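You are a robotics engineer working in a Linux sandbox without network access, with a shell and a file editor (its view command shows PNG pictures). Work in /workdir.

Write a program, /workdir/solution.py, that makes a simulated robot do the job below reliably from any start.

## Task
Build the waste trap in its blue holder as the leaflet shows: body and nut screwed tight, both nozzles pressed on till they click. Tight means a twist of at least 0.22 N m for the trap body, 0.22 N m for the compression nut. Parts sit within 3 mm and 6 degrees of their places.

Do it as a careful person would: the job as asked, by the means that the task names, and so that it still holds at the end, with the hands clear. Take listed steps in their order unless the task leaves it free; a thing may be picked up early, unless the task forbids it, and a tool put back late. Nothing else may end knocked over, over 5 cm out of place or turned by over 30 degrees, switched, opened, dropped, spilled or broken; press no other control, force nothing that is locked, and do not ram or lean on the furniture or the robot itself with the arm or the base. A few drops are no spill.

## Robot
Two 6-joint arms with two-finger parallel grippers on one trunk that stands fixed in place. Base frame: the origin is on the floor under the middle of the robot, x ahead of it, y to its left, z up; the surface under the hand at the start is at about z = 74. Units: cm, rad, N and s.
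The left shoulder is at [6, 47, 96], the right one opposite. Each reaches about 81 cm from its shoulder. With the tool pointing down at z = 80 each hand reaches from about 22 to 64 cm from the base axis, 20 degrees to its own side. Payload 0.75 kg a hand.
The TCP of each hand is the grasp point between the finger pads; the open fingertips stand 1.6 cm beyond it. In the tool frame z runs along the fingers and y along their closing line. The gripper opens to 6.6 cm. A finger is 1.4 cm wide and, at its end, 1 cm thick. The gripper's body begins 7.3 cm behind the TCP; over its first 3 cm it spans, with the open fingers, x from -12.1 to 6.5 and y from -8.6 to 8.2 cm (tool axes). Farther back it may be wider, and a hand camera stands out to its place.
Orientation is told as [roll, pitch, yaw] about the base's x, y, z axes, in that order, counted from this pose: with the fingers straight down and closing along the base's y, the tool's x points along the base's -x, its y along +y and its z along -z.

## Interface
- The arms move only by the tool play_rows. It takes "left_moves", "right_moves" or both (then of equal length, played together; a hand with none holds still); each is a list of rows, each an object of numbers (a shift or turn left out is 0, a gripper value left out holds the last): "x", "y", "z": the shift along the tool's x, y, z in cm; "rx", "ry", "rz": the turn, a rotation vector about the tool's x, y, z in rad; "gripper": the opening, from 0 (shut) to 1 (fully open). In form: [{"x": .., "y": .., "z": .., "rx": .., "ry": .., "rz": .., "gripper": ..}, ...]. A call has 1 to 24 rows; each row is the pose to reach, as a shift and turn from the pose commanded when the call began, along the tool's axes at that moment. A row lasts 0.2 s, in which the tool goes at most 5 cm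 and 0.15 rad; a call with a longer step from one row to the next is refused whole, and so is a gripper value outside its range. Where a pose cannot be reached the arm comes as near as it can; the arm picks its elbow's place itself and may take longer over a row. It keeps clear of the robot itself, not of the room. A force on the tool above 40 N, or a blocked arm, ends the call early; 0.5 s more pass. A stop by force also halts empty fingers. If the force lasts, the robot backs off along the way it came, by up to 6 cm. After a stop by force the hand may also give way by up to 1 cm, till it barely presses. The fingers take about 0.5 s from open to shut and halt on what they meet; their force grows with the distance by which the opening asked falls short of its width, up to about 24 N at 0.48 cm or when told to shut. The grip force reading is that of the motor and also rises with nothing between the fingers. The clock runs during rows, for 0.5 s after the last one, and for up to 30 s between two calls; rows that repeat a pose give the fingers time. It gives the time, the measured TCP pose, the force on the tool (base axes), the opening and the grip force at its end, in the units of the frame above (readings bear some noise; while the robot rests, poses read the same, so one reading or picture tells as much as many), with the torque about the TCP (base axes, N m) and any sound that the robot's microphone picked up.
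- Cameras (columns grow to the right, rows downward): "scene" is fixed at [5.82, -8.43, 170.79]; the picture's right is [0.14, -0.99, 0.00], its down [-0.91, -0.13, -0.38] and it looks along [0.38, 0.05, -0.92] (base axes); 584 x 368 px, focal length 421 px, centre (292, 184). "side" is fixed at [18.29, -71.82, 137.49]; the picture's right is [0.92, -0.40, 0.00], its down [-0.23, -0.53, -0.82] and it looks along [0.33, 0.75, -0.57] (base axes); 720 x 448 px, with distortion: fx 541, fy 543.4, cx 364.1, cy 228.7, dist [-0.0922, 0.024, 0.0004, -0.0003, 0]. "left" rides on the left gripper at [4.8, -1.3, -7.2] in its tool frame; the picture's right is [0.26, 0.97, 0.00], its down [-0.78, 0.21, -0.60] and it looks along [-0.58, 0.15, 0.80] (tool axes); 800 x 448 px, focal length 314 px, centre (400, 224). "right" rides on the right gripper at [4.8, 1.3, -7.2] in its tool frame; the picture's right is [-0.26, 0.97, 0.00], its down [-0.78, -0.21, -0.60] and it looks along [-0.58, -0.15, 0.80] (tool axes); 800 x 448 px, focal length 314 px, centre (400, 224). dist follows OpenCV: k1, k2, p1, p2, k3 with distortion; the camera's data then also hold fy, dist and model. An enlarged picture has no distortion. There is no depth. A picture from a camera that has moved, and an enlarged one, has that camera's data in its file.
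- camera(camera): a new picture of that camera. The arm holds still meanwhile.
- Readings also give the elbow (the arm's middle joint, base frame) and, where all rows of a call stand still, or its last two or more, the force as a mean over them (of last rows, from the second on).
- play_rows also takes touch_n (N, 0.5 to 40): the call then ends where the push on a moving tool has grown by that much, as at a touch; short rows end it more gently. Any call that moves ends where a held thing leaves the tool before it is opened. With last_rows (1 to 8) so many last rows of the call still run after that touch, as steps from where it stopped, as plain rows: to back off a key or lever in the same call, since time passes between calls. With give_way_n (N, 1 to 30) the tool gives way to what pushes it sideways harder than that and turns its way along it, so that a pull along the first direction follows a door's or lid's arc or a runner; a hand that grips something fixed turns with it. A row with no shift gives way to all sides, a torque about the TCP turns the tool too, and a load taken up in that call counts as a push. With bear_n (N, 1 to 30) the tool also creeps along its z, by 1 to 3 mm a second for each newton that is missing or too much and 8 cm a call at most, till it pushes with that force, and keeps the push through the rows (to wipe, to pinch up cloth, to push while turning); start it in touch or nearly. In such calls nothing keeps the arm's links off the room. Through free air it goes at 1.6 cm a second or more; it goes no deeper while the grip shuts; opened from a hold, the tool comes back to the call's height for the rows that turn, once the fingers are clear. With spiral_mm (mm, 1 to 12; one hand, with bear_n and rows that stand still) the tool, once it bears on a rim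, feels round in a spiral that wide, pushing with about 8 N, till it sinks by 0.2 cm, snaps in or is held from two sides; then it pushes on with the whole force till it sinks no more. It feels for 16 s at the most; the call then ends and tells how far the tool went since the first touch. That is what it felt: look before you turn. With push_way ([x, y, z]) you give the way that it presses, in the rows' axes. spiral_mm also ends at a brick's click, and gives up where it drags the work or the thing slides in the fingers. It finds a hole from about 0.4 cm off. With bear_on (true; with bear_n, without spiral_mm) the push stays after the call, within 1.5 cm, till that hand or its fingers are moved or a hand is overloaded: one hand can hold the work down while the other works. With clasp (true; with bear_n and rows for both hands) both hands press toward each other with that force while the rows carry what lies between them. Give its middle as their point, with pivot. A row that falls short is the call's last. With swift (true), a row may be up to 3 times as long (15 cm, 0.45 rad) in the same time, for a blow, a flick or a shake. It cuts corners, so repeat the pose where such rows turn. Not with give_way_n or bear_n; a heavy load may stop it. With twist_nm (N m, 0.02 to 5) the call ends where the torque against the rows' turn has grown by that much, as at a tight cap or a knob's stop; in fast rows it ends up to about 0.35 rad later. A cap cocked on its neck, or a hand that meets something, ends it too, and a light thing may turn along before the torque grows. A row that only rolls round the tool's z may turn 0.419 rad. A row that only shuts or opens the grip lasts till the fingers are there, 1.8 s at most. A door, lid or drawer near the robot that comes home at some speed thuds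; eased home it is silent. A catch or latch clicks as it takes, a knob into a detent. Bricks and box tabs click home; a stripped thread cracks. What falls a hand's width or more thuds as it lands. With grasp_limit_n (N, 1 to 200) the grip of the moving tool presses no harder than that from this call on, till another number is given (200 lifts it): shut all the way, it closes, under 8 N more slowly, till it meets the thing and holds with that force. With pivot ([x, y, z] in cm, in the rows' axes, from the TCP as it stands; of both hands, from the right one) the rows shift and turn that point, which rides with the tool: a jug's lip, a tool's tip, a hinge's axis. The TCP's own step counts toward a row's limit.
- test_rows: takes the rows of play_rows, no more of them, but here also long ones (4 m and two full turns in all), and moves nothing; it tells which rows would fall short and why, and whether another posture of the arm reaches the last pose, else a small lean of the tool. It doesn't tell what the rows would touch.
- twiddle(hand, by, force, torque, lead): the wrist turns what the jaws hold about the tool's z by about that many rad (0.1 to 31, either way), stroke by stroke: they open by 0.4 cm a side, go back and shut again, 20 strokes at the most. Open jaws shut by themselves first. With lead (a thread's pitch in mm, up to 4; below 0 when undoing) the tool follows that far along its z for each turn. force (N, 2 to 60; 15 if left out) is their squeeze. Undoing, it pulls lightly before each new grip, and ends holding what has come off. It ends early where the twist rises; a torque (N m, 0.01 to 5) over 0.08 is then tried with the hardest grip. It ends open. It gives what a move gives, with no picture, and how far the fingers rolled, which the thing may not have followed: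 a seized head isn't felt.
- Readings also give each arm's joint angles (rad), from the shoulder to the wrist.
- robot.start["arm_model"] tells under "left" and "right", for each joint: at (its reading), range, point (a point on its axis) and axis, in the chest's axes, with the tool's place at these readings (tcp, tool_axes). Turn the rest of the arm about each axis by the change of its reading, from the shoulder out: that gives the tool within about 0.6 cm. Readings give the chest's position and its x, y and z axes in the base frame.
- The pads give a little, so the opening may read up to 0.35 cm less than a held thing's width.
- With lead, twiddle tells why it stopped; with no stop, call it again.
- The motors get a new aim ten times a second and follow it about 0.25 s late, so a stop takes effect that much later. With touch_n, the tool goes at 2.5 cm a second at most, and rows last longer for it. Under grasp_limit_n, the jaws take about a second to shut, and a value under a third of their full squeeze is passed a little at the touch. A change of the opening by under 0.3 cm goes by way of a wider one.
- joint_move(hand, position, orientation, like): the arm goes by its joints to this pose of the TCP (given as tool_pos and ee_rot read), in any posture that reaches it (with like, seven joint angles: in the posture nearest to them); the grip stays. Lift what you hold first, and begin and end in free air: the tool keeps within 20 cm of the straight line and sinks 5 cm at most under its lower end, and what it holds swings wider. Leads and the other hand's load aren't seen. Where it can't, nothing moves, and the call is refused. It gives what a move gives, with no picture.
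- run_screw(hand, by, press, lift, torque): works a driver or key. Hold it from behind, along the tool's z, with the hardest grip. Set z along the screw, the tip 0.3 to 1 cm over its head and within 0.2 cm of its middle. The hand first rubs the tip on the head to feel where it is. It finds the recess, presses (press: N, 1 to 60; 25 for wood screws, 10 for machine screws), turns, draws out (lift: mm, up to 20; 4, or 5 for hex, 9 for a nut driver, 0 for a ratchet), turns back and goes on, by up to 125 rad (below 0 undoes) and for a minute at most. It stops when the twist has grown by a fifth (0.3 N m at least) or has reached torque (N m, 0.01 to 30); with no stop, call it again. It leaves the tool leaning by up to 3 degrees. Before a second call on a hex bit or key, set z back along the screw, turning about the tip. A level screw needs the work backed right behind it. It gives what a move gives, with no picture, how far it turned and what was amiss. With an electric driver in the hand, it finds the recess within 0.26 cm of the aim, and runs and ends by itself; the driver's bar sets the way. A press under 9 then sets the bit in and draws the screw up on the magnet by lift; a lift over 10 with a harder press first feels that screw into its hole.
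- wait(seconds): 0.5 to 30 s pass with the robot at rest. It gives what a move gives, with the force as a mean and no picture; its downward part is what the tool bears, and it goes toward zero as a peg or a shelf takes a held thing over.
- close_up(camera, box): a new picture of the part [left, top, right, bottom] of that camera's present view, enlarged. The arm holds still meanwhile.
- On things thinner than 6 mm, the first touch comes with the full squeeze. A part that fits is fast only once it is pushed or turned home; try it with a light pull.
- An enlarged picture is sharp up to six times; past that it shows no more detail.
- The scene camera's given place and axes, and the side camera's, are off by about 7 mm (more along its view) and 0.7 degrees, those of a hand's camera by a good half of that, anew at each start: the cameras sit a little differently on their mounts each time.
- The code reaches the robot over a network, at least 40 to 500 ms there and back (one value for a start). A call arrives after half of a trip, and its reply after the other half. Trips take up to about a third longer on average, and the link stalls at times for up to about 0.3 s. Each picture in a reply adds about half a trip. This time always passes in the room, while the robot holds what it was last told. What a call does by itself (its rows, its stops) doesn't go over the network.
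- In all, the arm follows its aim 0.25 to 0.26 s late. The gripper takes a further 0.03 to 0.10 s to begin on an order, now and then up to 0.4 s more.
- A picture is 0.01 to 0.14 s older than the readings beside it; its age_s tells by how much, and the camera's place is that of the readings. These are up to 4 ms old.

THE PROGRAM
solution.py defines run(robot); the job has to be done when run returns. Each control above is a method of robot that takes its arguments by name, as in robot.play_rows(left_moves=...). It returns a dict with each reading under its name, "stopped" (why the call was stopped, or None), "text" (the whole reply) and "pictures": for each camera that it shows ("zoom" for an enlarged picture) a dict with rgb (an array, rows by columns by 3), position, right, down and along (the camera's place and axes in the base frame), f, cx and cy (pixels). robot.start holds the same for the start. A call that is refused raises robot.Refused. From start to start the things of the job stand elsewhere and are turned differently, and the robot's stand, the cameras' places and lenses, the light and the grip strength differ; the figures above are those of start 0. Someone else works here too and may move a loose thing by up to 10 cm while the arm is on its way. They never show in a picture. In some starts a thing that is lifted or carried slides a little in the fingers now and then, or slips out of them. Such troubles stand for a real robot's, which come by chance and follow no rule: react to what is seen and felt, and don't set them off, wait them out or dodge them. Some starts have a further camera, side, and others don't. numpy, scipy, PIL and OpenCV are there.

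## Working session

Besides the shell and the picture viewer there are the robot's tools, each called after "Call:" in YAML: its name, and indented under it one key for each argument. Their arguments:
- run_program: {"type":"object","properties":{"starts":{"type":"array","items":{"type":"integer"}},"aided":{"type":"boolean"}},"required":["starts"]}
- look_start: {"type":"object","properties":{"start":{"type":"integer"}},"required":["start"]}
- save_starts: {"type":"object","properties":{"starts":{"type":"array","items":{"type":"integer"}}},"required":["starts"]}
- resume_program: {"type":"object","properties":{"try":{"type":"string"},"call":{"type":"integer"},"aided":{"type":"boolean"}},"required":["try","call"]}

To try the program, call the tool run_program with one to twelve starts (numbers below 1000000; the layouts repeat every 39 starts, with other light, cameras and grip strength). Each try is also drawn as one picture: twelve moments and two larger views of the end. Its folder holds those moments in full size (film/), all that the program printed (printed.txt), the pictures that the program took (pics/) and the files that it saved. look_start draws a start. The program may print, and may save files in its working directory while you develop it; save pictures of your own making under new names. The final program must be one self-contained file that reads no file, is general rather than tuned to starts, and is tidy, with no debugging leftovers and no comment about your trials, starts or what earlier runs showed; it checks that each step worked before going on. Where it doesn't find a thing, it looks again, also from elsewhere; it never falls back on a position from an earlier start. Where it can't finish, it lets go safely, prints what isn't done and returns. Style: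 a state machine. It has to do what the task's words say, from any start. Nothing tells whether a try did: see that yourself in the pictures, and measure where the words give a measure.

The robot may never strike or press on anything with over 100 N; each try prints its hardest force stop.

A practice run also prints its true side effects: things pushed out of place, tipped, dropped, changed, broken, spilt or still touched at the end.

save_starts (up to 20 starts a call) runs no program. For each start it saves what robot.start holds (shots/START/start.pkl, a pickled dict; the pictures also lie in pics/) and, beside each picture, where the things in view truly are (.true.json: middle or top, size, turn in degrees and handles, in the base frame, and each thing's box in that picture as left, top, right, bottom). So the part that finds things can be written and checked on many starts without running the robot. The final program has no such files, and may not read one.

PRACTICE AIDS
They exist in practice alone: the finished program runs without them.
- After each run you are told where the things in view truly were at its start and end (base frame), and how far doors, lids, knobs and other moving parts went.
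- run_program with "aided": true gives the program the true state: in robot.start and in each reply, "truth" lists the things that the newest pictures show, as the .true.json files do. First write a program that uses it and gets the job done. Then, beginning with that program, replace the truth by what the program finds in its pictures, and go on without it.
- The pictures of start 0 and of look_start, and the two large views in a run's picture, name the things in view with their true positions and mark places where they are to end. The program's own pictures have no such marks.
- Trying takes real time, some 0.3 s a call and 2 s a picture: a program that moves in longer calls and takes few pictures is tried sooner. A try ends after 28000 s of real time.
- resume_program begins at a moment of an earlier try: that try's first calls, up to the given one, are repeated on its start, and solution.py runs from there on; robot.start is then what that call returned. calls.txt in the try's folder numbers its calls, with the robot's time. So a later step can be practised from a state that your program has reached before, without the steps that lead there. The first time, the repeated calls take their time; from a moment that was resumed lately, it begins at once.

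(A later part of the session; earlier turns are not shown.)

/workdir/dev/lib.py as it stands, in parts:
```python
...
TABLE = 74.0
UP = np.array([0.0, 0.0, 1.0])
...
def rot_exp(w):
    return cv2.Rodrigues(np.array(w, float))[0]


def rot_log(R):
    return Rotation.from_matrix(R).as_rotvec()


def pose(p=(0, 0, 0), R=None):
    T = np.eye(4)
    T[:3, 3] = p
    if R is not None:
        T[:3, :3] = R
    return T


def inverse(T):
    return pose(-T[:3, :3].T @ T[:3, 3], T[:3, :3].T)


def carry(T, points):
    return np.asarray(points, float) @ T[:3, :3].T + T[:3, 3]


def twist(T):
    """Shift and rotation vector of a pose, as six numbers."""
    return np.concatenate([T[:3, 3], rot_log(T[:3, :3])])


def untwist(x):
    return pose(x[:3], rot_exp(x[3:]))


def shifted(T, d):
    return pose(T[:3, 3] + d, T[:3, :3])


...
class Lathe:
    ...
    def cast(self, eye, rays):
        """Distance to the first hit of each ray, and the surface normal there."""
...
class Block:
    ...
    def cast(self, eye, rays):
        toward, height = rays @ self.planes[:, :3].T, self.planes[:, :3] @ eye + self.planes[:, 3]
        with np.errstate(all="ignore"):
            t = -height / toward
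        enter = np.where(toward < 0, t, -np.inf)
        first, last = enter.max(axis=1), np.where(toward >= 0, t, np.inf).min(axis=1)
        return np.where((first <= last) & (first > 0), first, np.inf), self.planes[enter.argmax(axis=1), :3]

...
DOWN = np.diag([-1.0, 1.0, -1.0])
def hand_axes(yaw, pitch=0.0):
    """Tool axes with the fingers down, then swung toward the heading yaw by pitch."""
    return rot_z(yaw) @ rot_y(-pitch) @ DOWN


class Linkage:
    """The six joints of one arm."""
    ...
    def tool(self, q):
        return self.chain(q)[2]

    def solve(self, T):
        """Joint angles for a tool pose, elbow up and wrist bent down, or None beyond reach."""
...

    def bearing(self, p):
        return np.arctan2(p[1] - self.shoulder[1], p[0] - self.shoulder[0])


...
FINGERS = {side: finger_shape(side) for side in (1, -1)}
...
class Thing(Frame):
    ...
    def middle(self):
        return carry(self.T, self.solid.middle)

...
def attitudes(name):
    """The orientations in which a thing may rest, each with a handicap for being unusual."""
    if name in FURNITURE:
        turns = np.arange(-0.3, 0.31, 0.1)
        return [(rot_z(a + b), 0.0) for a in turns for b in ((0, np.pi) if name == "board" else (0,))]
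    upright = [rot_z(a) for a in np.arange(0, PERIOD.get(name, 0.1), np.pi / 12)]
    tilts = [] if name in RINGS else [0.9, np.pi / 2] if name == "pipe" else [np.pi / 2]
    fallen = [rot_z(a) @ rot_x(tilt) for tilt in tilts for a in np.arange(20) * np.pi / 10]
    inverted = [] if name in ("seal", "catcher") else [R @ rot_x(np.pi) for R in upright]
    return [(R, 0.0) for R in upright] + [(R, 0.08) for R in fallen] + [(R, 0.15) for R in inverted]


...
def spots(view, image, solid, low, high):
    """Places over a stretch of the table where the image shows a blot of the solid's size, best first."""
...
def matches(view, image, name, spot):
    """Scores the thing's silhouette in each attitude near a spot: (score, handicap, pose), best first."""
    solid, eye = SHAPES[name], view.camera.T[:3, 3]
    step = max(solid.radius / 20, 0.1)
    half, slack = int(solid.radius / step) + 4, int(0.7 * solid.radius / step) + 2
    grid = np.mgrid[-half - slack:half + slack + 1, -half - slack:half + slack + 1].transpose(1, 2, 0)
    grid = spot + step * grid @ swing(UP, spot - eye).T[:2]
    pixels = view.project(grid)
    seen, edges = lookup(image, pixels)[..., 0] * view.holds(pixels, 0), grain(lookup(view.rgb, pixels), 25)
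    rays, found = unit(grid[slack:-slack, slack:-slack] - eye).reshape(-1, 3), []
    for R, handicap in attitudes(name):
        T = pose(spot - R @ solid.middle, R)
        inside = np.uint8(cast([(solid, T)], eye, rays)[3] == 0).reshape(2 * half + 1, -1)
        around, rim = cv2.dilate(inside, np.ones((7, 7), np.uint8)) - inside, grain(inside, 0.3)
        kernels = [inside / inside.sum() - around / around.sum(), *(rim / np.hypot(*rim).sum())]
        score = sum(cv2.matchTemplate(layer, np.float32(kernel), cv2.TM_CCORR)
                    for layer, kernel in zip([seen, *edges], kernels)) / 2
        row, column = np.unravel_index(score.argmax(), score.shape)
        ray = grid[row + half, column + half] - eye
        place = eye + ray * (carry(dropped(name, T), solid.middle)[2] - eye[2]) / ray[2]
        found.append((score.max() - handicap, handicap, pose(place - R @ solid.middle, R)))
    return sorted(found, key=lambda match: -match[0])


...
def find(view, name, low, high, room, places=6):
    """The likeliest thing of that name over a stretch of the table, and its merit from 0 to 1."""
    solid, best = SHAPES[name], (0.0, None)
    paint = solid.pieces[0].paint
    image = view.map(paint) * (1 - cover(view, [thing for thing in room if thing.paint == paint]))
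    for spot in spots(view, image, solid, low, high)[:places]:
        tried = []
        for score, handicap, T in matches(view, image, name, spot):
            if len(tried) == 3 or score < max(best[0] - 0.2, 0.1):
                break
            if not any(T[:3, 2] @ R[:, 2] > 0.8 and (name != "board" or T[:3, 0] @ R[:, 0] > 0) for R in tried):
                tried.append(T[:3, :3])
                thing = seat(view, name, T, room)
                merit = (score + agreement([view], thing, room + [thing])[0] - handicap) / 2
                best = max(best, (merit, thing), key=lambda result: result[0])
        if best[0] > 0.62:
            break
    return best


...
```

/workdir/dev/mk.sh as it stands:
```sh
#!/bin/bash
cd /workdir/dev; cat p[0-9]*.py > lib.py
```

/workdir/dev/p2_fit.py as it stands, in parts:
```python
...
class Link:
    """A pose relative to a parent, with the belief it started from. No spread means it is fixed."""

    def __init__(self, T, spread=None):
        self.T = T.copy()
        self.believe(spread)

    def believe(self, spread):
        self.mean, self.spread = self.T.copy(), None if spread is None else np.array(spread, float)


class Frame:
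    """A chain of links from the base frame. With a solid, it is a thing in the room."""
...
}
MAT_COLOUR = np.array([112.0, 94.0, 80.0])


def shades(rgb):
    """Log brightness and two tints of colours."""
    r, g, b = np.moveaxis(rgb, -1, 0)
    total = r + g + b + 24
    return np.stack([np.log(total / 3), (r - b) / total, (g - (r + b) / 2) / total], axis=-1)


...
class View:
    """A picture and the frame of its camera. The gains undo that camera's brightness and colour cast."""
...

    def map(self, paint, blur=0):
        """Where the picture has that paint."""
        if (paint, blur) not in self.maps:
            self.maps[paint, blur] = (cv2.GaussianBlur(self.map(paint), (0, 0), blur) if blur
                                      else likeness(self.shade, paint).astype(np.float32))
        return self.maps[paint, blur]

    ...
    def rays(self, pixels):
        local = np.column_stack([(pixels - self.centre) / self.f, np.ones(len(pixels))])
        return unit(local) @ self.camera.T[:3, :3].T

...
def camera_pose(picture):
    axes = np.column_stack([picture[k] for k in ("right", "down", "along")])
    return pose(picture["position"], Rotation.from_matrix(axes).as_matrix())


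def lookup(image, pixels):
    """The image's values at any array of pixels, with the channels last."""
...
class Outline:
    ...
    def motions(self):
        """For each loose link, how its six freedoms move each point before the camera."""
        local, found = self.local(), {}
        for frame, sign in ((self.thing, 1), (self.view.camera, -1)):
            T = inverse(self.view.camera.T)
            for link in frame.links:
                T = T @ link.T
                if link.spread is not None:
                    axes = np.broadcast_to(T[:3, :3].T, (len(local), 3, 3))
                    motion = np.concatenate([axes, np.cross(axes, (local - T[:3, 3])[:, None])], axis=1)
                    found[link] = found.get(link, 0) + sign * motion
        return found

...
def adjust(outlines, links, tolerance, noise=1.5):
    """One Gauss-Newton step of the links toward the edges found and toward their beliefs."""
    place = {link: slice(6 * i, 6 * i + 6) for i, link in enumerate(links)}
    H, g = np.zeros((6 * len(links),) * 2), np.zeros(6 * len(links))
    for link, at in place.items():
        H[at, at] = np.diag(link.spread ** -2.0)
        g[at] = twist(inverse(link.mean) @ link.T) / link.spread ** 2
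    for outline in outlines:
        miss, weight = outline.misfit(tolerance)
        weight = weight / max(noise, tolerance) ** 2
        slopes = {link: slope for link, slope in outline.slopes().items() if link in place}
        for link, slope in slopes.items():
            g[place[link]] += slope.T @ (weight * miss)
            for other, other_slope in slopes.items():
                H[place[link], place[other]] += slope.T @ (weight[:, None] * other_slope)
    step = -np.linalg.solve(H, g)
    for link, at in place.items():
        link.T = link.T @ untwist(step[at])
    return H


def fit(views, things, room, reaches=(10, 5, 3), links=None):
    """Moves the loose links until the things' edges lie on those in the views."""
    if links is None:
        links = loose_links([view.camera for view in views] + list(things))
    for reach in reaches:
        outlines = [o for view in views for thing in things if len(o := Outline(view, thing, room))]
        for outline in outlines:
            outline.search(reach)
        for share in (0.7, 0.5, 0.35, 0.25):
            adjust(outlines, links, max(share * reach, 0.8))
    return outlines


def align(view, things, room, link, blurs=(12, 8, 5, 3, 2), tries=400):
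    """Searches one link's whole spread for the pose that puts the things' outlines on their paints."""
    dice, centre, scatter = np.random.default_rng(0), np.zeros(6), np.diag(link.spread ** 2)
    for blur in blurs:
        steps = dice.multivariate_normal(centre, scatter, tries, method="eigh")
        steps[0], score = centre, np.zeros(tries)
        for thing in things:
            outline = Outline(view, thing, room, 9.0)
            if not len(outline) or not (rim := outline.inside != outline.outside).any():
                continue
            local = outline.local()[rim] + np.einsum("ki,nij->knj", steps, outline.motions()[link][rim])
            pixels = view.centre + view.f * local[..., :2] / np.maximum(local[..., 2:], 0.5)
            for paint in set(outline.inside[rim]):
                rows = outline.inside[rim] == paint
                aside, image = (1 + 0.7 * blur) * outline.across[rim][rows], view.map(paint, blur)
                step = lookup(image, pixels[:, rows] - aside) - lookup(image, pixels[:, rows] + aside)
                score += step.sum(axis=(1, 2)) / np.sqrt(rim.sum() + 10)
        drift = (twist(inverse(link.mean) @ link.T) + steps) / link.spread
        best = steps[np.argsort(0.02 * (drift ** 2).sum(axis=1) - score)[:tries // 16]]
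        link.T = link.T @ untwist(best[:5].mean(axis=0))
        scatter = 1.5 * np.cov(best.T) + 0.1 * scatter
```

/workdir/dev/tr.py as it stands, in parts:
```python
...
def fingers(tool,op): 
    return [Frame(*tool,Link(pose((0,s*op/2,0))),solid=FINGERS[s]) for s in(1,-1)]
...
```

View /tmp/m.png

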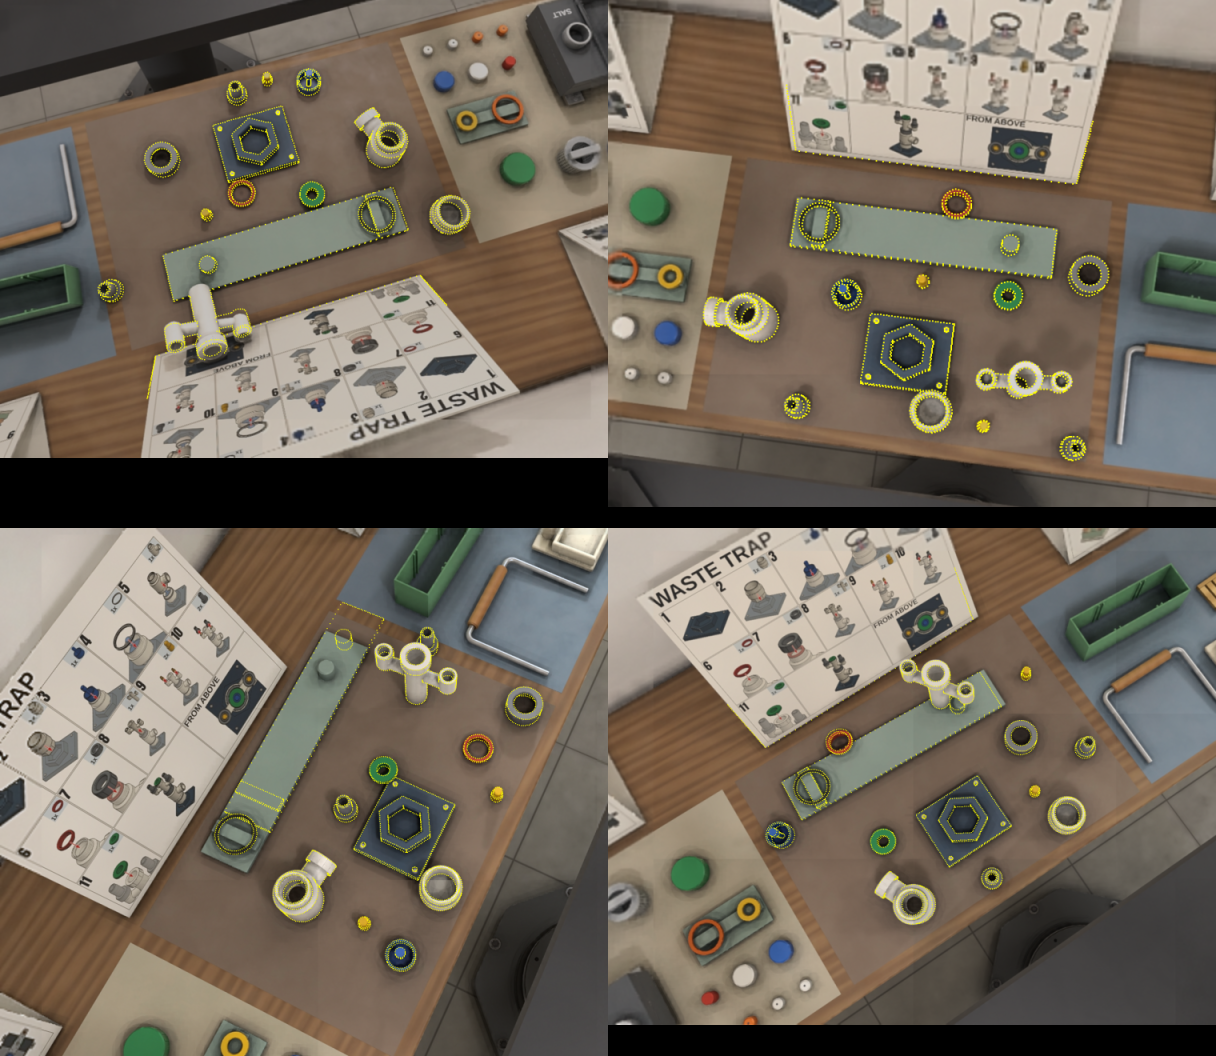

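```bash
cd /workdir/dev; python - <<'E'
s=open('p5_find.py').read()
s=s.replace("turns = np.arange(-0.3, 0.31, 0.1)","turns = np.arange(-0.24, 0.25, 0.06)")
s=s.replace("step = max(solid.radius / 20, 0.1)","step = np.clip(solid.radius / 20, 0.1, 0.5)")
s=s.replace("    for spot in spots(view, image, solid, low, high)[:places]:","""    middle = np.array([*np.add(low, high) / 2, TABLE + solid.middle[2]])
    for spot in [middle] if name in ("board", "leaflet") else spots(view, image, solid, low, high)[:places]:""")
open('p5_find.py','w').write(s)

s=open('p2_fit.py').read()
s=s.replace('''    """A pose relative to a parent, with the belief it started from. No spread means it is fixed."""''','''    """A pose relative to a parent, with the belief that a fit starts from. No spread means it is fixed."""''')
s=s.replace('''        self.mean, self.spread = self.T.copy(), None if spread is None else np.array(spread, float)
''','''        """Takes six standard deviations in the link's own axes, or their covariance."""
        self.mean = self.T.copy()
        self.spread = np.diag(np.square(spread)) if np.ndim(spread) == 1 else spread

    def drift(self):
        return twist(inverse(self.mean) @ self.T)
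''')
s=s.replace('''        H[at, at] = np.diag(link.spread ** -2.0)
        g[at] = twist(inverse(link.mean) @ link.T) / link.spread ** 2
''','''        H[at, at] = np.linalg.inv(link.spread)
        g[at] = H[at, at] @ link.drift()
''')
s=s.replace('''    step = -np.linalg.solve(H, g)
    for link, at in place.items():
        link.T = link.T @ untwist(step[at])
    return H
''','''    covariance = np.linalg.inv(H)
    for link, at in place.items():
        link.T, link.fitted_spread = link.T @ untwist(-covariance[at] @ g), covariance[at, at]
''')
s=s.replace("        self.T = T.copy()\n        self.believe(spread)","        self.T, self.fitted_spread = T.copy(), None\n        self.believe(spread)")
s=s.replace("np.diag(link.spread ** 2)\n","link.spread\n")
s=s.replace('''        drift = (twist(inverse(link.mean) @ link.T) + steps) / link.spread
        best = steps[np.argsort(0.02 * (drift ** 2).sum(axis=1) - score)[:tries // 16]]''','''        drift = link.drift() + steps
        best = steps[np.argsort(0.02 * (drift @ np.linalg.inv(link.spread) * drift).sum(axis=1) - score)[:tries // 16]]''')
s=s.replace('''            adjust(outlines, links, max(share * reach, 0.8))
    return outlines
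''','''            adjust(outlines, links, max(share * reach, 0.8))
''')
s=s.replace('''    def map(self, paint, blur=0):''','''    def expose(self, room):
        """Brings the picture to the brightness that the paints of the known things usually have."""
        pixels = np.mgrid[8:self.size[0]:20, 8:self.size[1]:20].reshape(2, -1).T
        paint = cast([(thing.solid, thing.T) for thing in room], self.camera.T[:3, 3], self.rays(pixels))[2]
        light = lookup(self.shade, pixels)[:, 0]
        lack = np.concatenate([np.zeros(9)] + [usual - light[paint == known] for known, usual in USUAL_LIGHT.items()])
        self.rgb = self.rgb * np.float32(np.exp(np.clip(np.median(lack), -0.5, 0.5)))
        self.shade, self.maps = shades(self.rgb), {}

    def map(self, paint, blur=0):''')
s=s.replace("MAT_COLOUR = np.array([112.0, 94.0, 80.0])\n","MAT_COLOUR = np.array([112.0, 94.0, 80.0])\nUSUAL_LIGHT = {MAT: 4.62, SLATE: 4.35, SAGE: 4.9, WHITE: 5.08}\n")
open('p2_fit.py','w').write(s)
E
git init -q . 2>/dev/null; mv p3_arm.py p6_linkage.py
cat > p7_arm.py <<'E'
# ---------------------------------------------------------------- one arm with its hand and camera

OPEN = 6.6
# Half the dead band that friction gives each joint: the command must lead the joint by this much.
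DEAD_BAND = np.array([0.0025, 0.011, 0.011, 0.003, 0.0045, 0.0025])
# How far the readings may be off: the six joints, the shoulder's place, and the hand on the wrist.
FAULT_SPREAD = np.array([0.008, 0.012, 0.012, 0.035, 0.035, 0.06, 0.4, 0.4, 0.4, 0.1, 0.1, 0.25, 0.005, 0.005, 0.02])
LOCAL_SPREAD = np.array([0.08, 0.08, 0.08, 0.004, 0.004, 0.004])


class Arm:
    """Moves one hand by true poses. Its pictures teach it how these differ from its readings."""

    def __init__(self, robot, side):
        self.robot, self.side, self.held = robot, side, None
        self.linkage = Linkage(robot.start["arm_model"][side], np.array(robot.start["chest position"]))
        self.faults, self.fault_spread, self.local_fault = np.zeros(15), np.diag(FAULT_SPREAD ** 2), np.zeros(6)
        self.tool, self.lead, self.gains = Link(np.eye(4)), np.zeros(6), np.ones(3)
        self.pads = {sign: Link(np.eye(4)) for sign in FINGERS}
        self.fingers = [Frame(self.tool, self.pads[sign], solid=FINGERS[sign]) for sign in FINGERS]
        self.q = np.delete(robot.start[side + "_joint angles"], 2)
        self.read(robot.start)
        self.mount = inverse(self.linkage.tool(self.q)) @ camera_pose(robot.start["pictures"][side])
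        self.eye = Link(self.mount)
        self.camera = Frame(self.tool, self.eye)
        self.home = self.joints(pose((24, np.sign(self.linkage.shoulder[1]) * 45, 106), DOWN))

    def model(self, q, faults):
        return shifted(self.linkage.tool(q + faults[:6]), faults[6:9]) @ untwist(faults[9:])

    def true(self, q):
        """The pose that the tool truly has when the joints read q."""
        return self.model(q, self.faults) @ untwist(self.local_fault)

    def joints(self, T):
        """The joint readings that put the tool truly at T, or None beyond reach."""
        T = T @ inverse(untwist(self.faults[9:]) @ untwist(self.local_fault))
        q = self.linkage.solve(shifted(T, -self.faults[6:9]))
        return None if q is None else q - self.faults[:6]

    def note(self, reading):
        q = self.linkage.solve(reading)
        if q is not None:
            self.local_fault *= np.exp(-np.abs(q - self.q).max() / 0.4)
            self.q = q
        self.tool.T = self.true(self.q)

    def read(self, reply):
        value = {key[len(self.side) + 1:]: item for key, item in reply.items() if key.startswith(self.side + "_")}
        self.q = np.delete(value["joint angles"], 2) if self.q is None else self.q
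        self.note(pose(value["tool_pos"], Rotation.from_euler("xyz", value["ee_rot"]).as_matrix() @ DOWN))
        self.opening, self.reply = value["opening"], reply
        self.force, self.moment = np.array(value.get("mean force", value["force"])), np.array(value["moment"])
        for sign, pad in self.pads.items():
            pad.T = pose((0, sign * self.opening / 2, 0))

    def view(self, target=None, zoom=1.0):
        """A new picture from the hand's camera; with a zoom, enlarged around a point."""
        if zoom > 1:
            first = self.robot.start["pictures"][self.side]
            size, local = np.array(first["rgb"].shape[1::-1]), carry(inverse(self.camera.T), target)
            centre = np.array([first["cx"], first["cy"]]) + first["f"] * local[:2] / local[2]
            corner = np.clip(centre - size / zoom / 2, 0, size - size / zoom)
            reply = self.robot.close_up(camera=self.side, box=np.r_[corner, corner + size / zoom].tolist())
        else:
            reply = self.robot.camera(camera=self.side)
        picture, before = next(iter(reply["pictures"].values())), self.q
        self.note(camera_pose(picture) @ inverse(self.mount))
        self.lead = self.lead - (self.q - before)
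        return View(picture, self.camera, self.gains)

    def fault_slopes(self):
        here = inverse(self.model(self.q, self.faults))
        return np.column_stack([twist(here @ self.model(self.q, self.faults + step)) / 1e-4
                                for step in 1e-4 * np.eye(15)])

    def doubt(self):
        """Lets a fit move the tool as far as its true pose is still unknown."""
        slopes = self.fault_slopes()
        self.tool.T = self.model(self.q, self.faults)
        self.tool.believe(slopes @ self.fault_spread @ slopes.T + np.diag(LOCAL_SPREAD ** 2))
        self.tool.T = self.true(self.q)

    def learn(self):
        """Takes the fitted pose of the tool into the estimate of the readings' faults."""
        gain = self.fault_spread @ self.fault_slopes().T @ np.linalg.inv(self.tool.spread)
        self.faults = self.faults + gain @ self.tool.drift()
        self.fault_spread = self.fault_spread + 0.7 * gain @ (self.tool.fitted_spread - self.tool.spread) @ gain.T
        self.local_fault = twist(inverse(self.model(self.q, self.faults)) @ self.tool.T)

    def play(self, path, opening=None, touching=False, **options):
        """Follows joint readings row by row, with the command ahead of each joint by its dead band.

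        While touching, a command that the arm cannot follow is remembered as a push."""
        for first in range(0, len(path), 24):
            last, lead, wanted = self.q, self.lead, np.clip(self.lead, -DEAD_BAND, DEAD_BAND)
            origin, rows, part = inverse(self.linkage.tool(self.q + lead)), [], path[first:first + 24]
            for q in part:
                moving = np.abs(q - last) > 0.001
                wanted, last = np.where(moving, np.sign(q - last) * DEAD_BAND, wanted), np.where(moving, q, last)
                lead = wanted if len(part) < 4 else lead + np.clip(wanted - lead, -0.008, 0.008)
                step = twist(origin @ self.linkage.tool(q + lead))
                rows.append(dict(zip(("x", "y", "z", "rx", "ry", "rz"), step.tolist())))
                if opening is not None:
                    rows[-1]["gripper"] = float(np.clip(opening / OPEN, 0, 1))
            self.send("play_rows", **{self.side + "_moves": rows}, **options)
            if self.reply["stopped"]:
                return False
            self.lead = part[-1] + lead - self.q
            if not touching:
                self.lead = np.clip(self.lead, -DEAD_BAND, DEAD_BAND)
        return True

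    def send(self, control, **arguments):
        self.read(getattr(self.robot, control)(**arguments))
        self.lead = np.zeros(6)

    def stay(self, opening=None, rows=1, **options):
        """Holds the command as it is, and moves only the fingers."""
        aim, row = self.q + self.lead, {"x": 0.0} if opening is None else {"gripper": min(opening / OPEN, 1.0)}
        self.send("play_rows", **{self.side + "_moves": [row] * rows}, **options)
        self.lead = aim - self.q

    def line(self, T, pace):
        """Joint readings along the straight way to a true pose, as far as the arm reaches."""
        start, turn = self.tool.T, rot_log(self.tool.T[:3, :3].T @ T[:3, :3])
        shift, path = T[:3, 3] - start[:3, 3], []
        count = int(max(np.linalg.norm(shift) / pace, np.linalg.norm(turn) / min(0.06 * pace, 0.1))) + 1
        for share in np.arange(1, count + 1) / count:
            q = self.joints(pose(start[:3, 3] + share * shift, start[:3, :3] @ rot_exp(share * turn)))
            if q is None or not self.linkage.allows(q) or np.abs(q - (path[-1] if path else self.q)).max() > 1:
                break
            path.append(q)
        return path

    def move(self, T, pace=1.5, **options):
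        return self.play(self.line(T, pace), **options)

    def sweep(self, q, pace=3.8):
        """Goes to joint readings q by the direct way of the joints, starting and ending gently."""
        shares = np.linspace(0, 1, 41)
        poses = [self.linkage.tool(self.q + share * (q - self.q)) for share in shares]
        steps = np.array([twist(inverse(a) @ b) for a, b in zip(poses, poses[1:])])
        rows = np.maximum(np.linalg.norm(steps[:, :3], axis=1) / pace, np.linalg.norm(steps[:, 3:], axis=1) / 0.115)
        count = int(rows.sum()) + 4
        speed = np.minimum(np.minimum(np.arange(count) + 1, count - np.arange(count)) / 3, 1)
        shares = np.interp(np.cumsum(speed) / speed.sum() * rows.sum(), np.r_[0, np.cumsum(rows)], shares)
        return self.play([self.q + share * (q - self.q) for share in shares])

    def miss(self, T, point):
        """How far a point of the tool is from where the pose T would put it."""
        return carry(self.tool.T, point) - carry(T, point)

    def settle(self, T, point=(0, 0, 0), across=0.05, height=0.15, tries=6):
        """Corrects small errors of a point of the tool, at last by the light wrist joints alone."""
        for _ in range(tries):
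            miss, turn = self.miss(T, point), rot_log(self.tool.T[:3, :3] @ T[:3, :3].T)
            if abs(miss[2]) > height or np.linalg.norm(miss[:2]) > 0.3 or np.linalg.norm(turn) > 0.025:
                self.move(T)
            elif np.linalg.norm(miss[:2]) > across:
                self.play([self.q + self.wrist_turn(-miss[:2], point)])
            else:
                return True
        return False

    def wrist_turn(self, shift, point):
        """The turn of the wrist that shifts a point of the tool sideways by that much."""
        turns = np.eye(6)[3:5]
        slopes = np.column_stack([self.miss(self.true(self.q - 0.001 * turn), point)[:2] / 0.001 for turn in turns])
        return np.linalg.solve(slopes.T @ slopes + 4 * np.eye(2), slopes.T @ shift) @ turns


E
python - <<'E'
s=open('/workdir/dev/p7_arm.py').read()
s=s.replace('''        self.q = np.delete(value["joint angles"], 2) if self.q is None else self.q\n''','')
open('/workdir/dev/p7_arm.py','w').write(s)
s=open('/workdir/dev/p6_linkage.py').read()
s=s.replace('''    def bearing(self, p):''','''    def allows(self, q, margin=0.0):
        """Whether q keeps off the joints' stops, a stretched elbow and a straight wrist."""
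        inside = (q > self.limits[:, 0] + 0.03 + margin) & (q < self.limits[:, 1] - 0.03 - margin)
        return inside.all() and q[2] > 0.36 + margin and q[4] > 0.15 + margin

    def bearing(self, p):''')
open('/workdir/dev/p6_linkage.py','w').write(s)
E
cat > e6.py <<'E'
def run(robot):
    np.set_printoptions(precision=2,suppress=True,linewidth=200)
    rng=np.random.default_rng(0)
    for side,s in(('right',-1),('left',1)):
        a=Arm(robot,side)
        for k in range(5):
            p=np.array([rng.uniform(35,50),s*rng.uniform(5,20),rng.uniform(92,98)]); T=pose(p,hand_axes(a.linkage.bearing(p)+rng.uniform(-1,1),rng.uniform(0.1,.45)))
            q=a.joints(T)
            if q is None or not a.linkage.allows(q,.1): continue
            a.sweep(q); out=f'{side} sweep {a.miss(T,(0,0,2))}'
            for i in range(6):
                if a.settle(T,(0,0,2),tries=1): break
                out+=f' {a.miss(T,(0,0,2))}'
            print(out); out='   down'
            for d,pace in((-2,.5),(-.6,.2),(-.4,.2),(3,1)):
                T=shifted(T,d*UP); a.move(T,pace); out+=f' {a.miss(T,(0,0,2))}'
            print(out)
        a.sweep(a.home)
E
sh mk.sh; cat lib.py e6.py > ../solution.py
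```

```text
(no output)
```

Call:
run_program:
  starts: [1,14]

```text
start 1: the program ran to its end; ended at 123 s after 91 calls; force stops 0; side effects: none; picture: runs/009_start1/film.png
truly, at the start (base frame, cm): trap bottom middle [33.1, 22.4, 76.8], turned 54.0 degrees; crumb catcher middle [35.5, 13.6, 76.5], turned 151.0 degrees; large seal middle [53.8, 20.0, 75.8], turned -92.0 degrees; cone washer middle [57.6, 7.1, 75.1], turned -74.0 degrees; inlet pipe middle [56.3, -8.3, 80.5], turned 102.0 degrees; check valve middle [62.0, -19.5, 75.4], turned -99.0 degrees; check valve middle [45.0, -9.6, 75.4], turned -78.0 degrees; inlet washer middle [42.4, 14.9, 74.6], turned -69.0 degrees; trap body middle [28.6, 4.0, 77.9], turned 42.0 degrees; compression nut middle [36.7, -17.3, 75.1], turned 74.0 degrees; hose nozzle middle [55.1, -20.7, 76.2], turned 85.0 degrees; hose nozzle middle [32.2, -24.6, 76.2], turned -152.0 degrees; hub nut middle [35.0, 35.0, 74.9], turned -90.0 degrees; bearing washer middle [43.0, 35.8, 75.7], turned -90.0 degrees; white jet middle [28.7, 34.4, 74.6], turned -90.0 degrees; pump cover middle [35.0, 41.3, 74.8], turned -90.0 degrees
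truly, at the end (base frame, cm): trap bottom middle [33.1, 22.4, 76.8], turned 54.0 degrees; crumb catcher middle [35.5, 13.6, 76.5], turned 151.0 degrees; large seal middle [53.8, 20.0, 75.8], turned -92.0 degrees; cone washer middle [57.6, 7.1, 75.1], turned -74.0 degrees; inlet pipe middle [56.3, -8.3, 80.5], turned 102.0 degrees; check valve middle [62.0, -19.5, 75.4], turned -99.0 degrees; check valve middle [45.0, -9.6, 75.4], turned -78.0 degrees; inlet washer middle [42.4, 14.9, 74.6], turned -69.0 degrees; trap body middle [28.6, 4.0, 77.9], turned 42.0 degrees; compression nut middle [36.7, -17.3, 75.1], turned 74.0 degrees; hose nozzle middle [55.1, -20.7, 76.2], turned 85.0 degrees; hose nozzle middle [32.2, -24.6, 76.2], turned -152.0 degrees; orange jet middle [28.7, 43.8, 74.8], turned -90.0 degrees; orange jet middle [28.7, 48.5, 74.8], turned -90.0 degrees; white jet middle [28.7, 39.1, 74.6], turned -90.0 degrees; drain valve middle [35.0, 47.0, 75.1], turned -90.0 degrees
right sweep [0.1  0.29 0.13] [-0.12 -0.15 -0.34] [ 0.05  0.05 -0.08] [-0.08 -0.05 -0.07] [0.03 0.12 0.1 ] [-0.   -0.13  0.1 ] [ 0.04 -0.02  0.22]
   down [0.17 0.14 0.01] [-0.03  0.24  0.06] [ 0.07 -0.17 -0.08] [ 0.16  0.07 -0.33]
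right sweep [-0.11  0.06  0.19] [-0.03  0.    0.05]
   down [-0.09 -0.08  0.21] [-0.02 -0.13 -0.45] [-0.14  0.07 -0.21] [ 0.12  0.01 -0.69]
right sweep [0.24 0.09 0.76] [-0.02  0.12 -0.13] [-0.08 -0.11 -0.17] [-0.08  0.13 -0.04] [-0.07 -0.18 -0.07] [ 0.05 -0.03 -0.  ] [ 0.02 -0.    0.01]
   down [0.01 0.11 0.36] [ 0.14 -0.12  0.03] [ 0.07 -0.06  0.01] [-0.07  0.08  0.32]
right sweep [ 0.02 -0.2   0.1 ] [-0.13 -0.01  0.08] [-0.02  0.11  0.02] [ 0.06 -0.05  0.01] [-0.1   0.05 -0.05] [-0.02 -0.   -0.02]
   down [-0.04 -0.16 -0.02] [-0.16 -0.2  -0.37] [-0.19 -0.19 -0.38] [-0.03  0.02 -0.44]
right sweep [-0.07 -0.1   0.05] [-0.    0.02  0.18] [-0.15  0.01 -0.16] [-0.   -0.03  0.11]
   down [-0.08 -0.1   0.01] [-0.06 -0.07 -0.32] [-0.1   0.09 -0.14] [ 0.01 -0.05 -0.21]
left sweep [-0.02 -0.04 -0.47] [ 0.02 -0.02  0.21] [-0.03 -0.01  0.03]
   down [-0.07  0.03  0.11] [-0.23  0.16 -0.36] [ 0.07 -0.04  0.07] [-0.01 -0.06  0.05]
left sweep [ 0.15 -0.05 -0.05] [ 0.03 -0.04 -0.07] [-0.11  0.   -0.08] [-0.02  0.07 -0.06] [-0.05 -0.11  0.02] [0.08 0.02 0.01] [ 0.01 -0.03  0.  ]
   down [ 0.11 -0.04 -0.19] [-0.05  0.03 -0.09] [-0.12  0.01 -0.55] [-0.15 -0.08 -0.75]
left sweep [-0.21  0.21 -0.01] [ 0.06 -0.02  0.06] [ 0.02 -0.06  0.06] [-0.05  0.05  0.07] [-0.04  0.05  0.09] [-0.04  0.04  0.11] [ 0.09 -0.09  0.15]
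   down [-0.18  0.17  0.37] [ 0.07  0.05 -0.05] [-0.18  0.25 -0.5 ] [-0.14  0.06 -0.7 ]
left sweep [0.02 0.   0.38] [ 0.12 -0.08 -0.  ] [-0.02  0.05 -0.01] [0.04 0.01 0.01]
   down [ 0.01 -0.07 -0.16] [ 0.01  0.02 -0.1 ] [ 0.07  0.05 -0.11] [ 0.16  0.06 -0.39]
left sweep [-0.07 -0.1   0.46] [ 0.02  0.03 -0.03]
   down [ 0.06  0.   -0.19] [-0.12  0.1  -0.69] [-0.14 -0.04 -0.29] [-0.1  -0.05 -0.43]

start 14: the program ran to its end; ended at 132 s after 94 calls; force stops 0; side effects: none; picture: runs/009_start14/film.png
truly, at the start (base frame, cm): trap bottom middle [51.1, -5.0, 76.8], turned -46.0 degrees; crumb catcher middle [61.5, 42.4, 76.5], turned 79.0 degrees; large seal middle [63.3, 23.7, 75.8], turned -90.0 degrees; cone washer middle [65.6, -11.0, 75.0], turned 36.0 degrees; inlet pipe middle [57.1, 3.5, 79.7], turned 6.0 degrees; check valve middle [36.6, 17.0, 75.4], turned 41.0 degrees; check valve middle [37.7, 13.2, 75.4], turned 122.0 degrees; inlet washer middle [41.9, 28.2, 74.6], turned -160.0 degrees; trap body middle [52.4, 35.9, 77.9], turned 104.0 degrees; compression nut middle [40.4, -11.9, 75.1], turned -79.0 degrees; hose nozzle middle [55.3, -15.7, 76.2], turned 14.0 degrees; hose nozzle middle [37.0, 3.1, 76.2], turned 145.0 degrees; cloth rail middle [44.9, -27.7, 74.7], turned -90.0 degrees; parts board middle [63.3, 8.7, 75.5], turned -90.0 degrees; caddy frame middle [60.5, -31.0, 77.0], turned -93.0 degrees; white jet middle [38.7, 44.4, 74.6], turned -90.0 degrees
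truly, at the end (base frame, cm): trap bottom middle [51.1, -5.0, 76.8], turned -46.0 degrees; crumb catcher middle [61.5, 42.4, 76.5], turned 79.0 degrees; large seal middle [63.3, 23.7, 75.8], turned -90.0 degrees; cone washer middle [65.6, -11.0, 75.0], turned 36.0 degrees; inlet pipe middle [57.1, 3.5, 79.7], turned 6.0 degrees; check valve middle [36.6, 17.0, 75.4], turned 41.0 degrees; check valve middle [37.7, 13.2, 75.4], turned 122.0 degrees; inlet washer middle [41.9, 28.2, 74.6], turned -160.0 degrees; trap body middle [52.4, 35.9, 77.9], turned 104.0 degrees; compression nut middle [40.4, -11.9, 75.1], turned -79.0 degrees; hose nozzle middle [55.3, -15.7, 76.2], turned 14.0 degrees; hose nozzle middle [37.0, 3.1, 76.2], turned 145.0 degrees; white jet middle [38.7, 44.4, 74.6], turned -90.0 degrees; white jet middle [38.7, 49.1, 74.6], turned -90.0 degrees; orange jet middle [38.7, 53.8, 74.8], turned -90.0 degrees; orange jet middle [38.7, 58.5, 74.8], turned -90.0 degrees
right sweep [-0.01 -0.01 -0.21] [-0.01 -0.08 -0.32] [0.18 0.15 0.05] [-0.01 -0.01  0.07]
   down [-0.05  0.03  0.2 ] [-0.08 -0.07 -0.15] [-0.03 -0.06 -0.1 ] [ 0.11  0.09 -0.19]
right sweep [-0.04 -0.09 -0.1 ] [ 0.03  0.08 -0.01] [-0.02  0.02 -0.03]
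   down [-0.05 -0.07  0.07] [-0.08 -0.06 -0.01] [-0.06 -0.02 -0.17] [-0.    0.03 -0.3 ]
right sweep [0.02 0.11 0.28] [-0.11 -0.13 -0.47] [0.12 0.04 0.12] [ 0.01 -0.01  0.22] [ 0.03  0.03 -0.12]
   down [ 0.01  0.01 -0.18] [-0.02 -0.01 -0.01] [ 0.04 -0.04  0.05] [-0.01  0.01  0.55]
right sweep [0.04 0.01 0.15]
   down [-0.03 -0.05  0.27] [-0.07 -0.03 -0.31] [-0.07 -0.07 -0.18] [ 0.09 -0.05  0.01]
right sweep [-0.11  0.03  0.04] [-0.08  0.08  0.08] [0.02 0.07 0.1 ] [ 0.06 -0.1   0.05] [0.19 0.01 0.11] [-0.    0.07  0.13] [-0.06 -0.01  0.06]
   down [-0.06 -0.02 -0.14] [-0.01 -0.02 -0.03] [-0.02 -0.13 -0.07] [ 0.05  0.05 -0.21]
left sweep [-0.14  0.09 -0.26] [ 0.15 -0.08  0.21] [-0.06  0.16 -0.1 ] [ 0.03 -0.   -0.21] [ 0.01  0.04 -0.  ]
   down [-0.14  0.03 -0.26] [-0.15  0.06 -0.3 ] [-0.14 -0.   -0.32] [ 0.05  0.01 -0.02]
left sweep [-0.04 -0.17  0.1 ] [0.07 0.   0.15] [-0.07  0.   -0.11] [ 0.01  0.07 -0.25] [ 0.15 -0.07  0.05] [ 0.1  -0.14  0.2 ] [-0.11  0.1  -0.19]
   down [0.01 0.12 0.16] [-0.02  0.12 -0.12] [-0.07  0.16 -0.3 ] [ 0.08 -0.03 -0.29]
left sweep [-0.07  0.08 -0.06] [-0.09  0.08 -0.05] [0.06 0.06 0.02] [ 0.14 -0.03 -0.04] [ 0.04 -0.13 -0.02] [-0.08 -0.06 -0.  ] [-0.01  0.05  0.04]
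   down [-0.2   0.18  0.1 ] [-0.06 -0.01 -0.31] [-0.12  0.07 -0.13] [ 0.09  0.04 -0.34]
left sweep [0.15 0.03 0.39] [-0.08  0.18 -0.23] [-0.08  0.05 -0.18] [ 0.05 -0.04  0.06] [ 0.06 -0.05  0.07] [ 0.06 -0.05  0.07] [-0.04  0.03  0.04]
   down [-0.11  0.11 -0.19] [-0.17  0.17 -0.2 ] [ 0.02 -0.04 -0.07] [ 0.08  0.04 -0.4 ]
left sweep [-0.05 -0.09  0.43] [ 0.06  0.06 -0.04] [-0.13  0.   -0.17] [ 0.01  0.14 -0.28] [ 0.08 -0.04 -0.17] [ 0.01 -0.03  0.11]
   down [-0.07  0.01  0.23] [-0.14  0.   -0.3 ] [-0.08  0.13 -0.42] [ 0.01  0.   -0.62]
```

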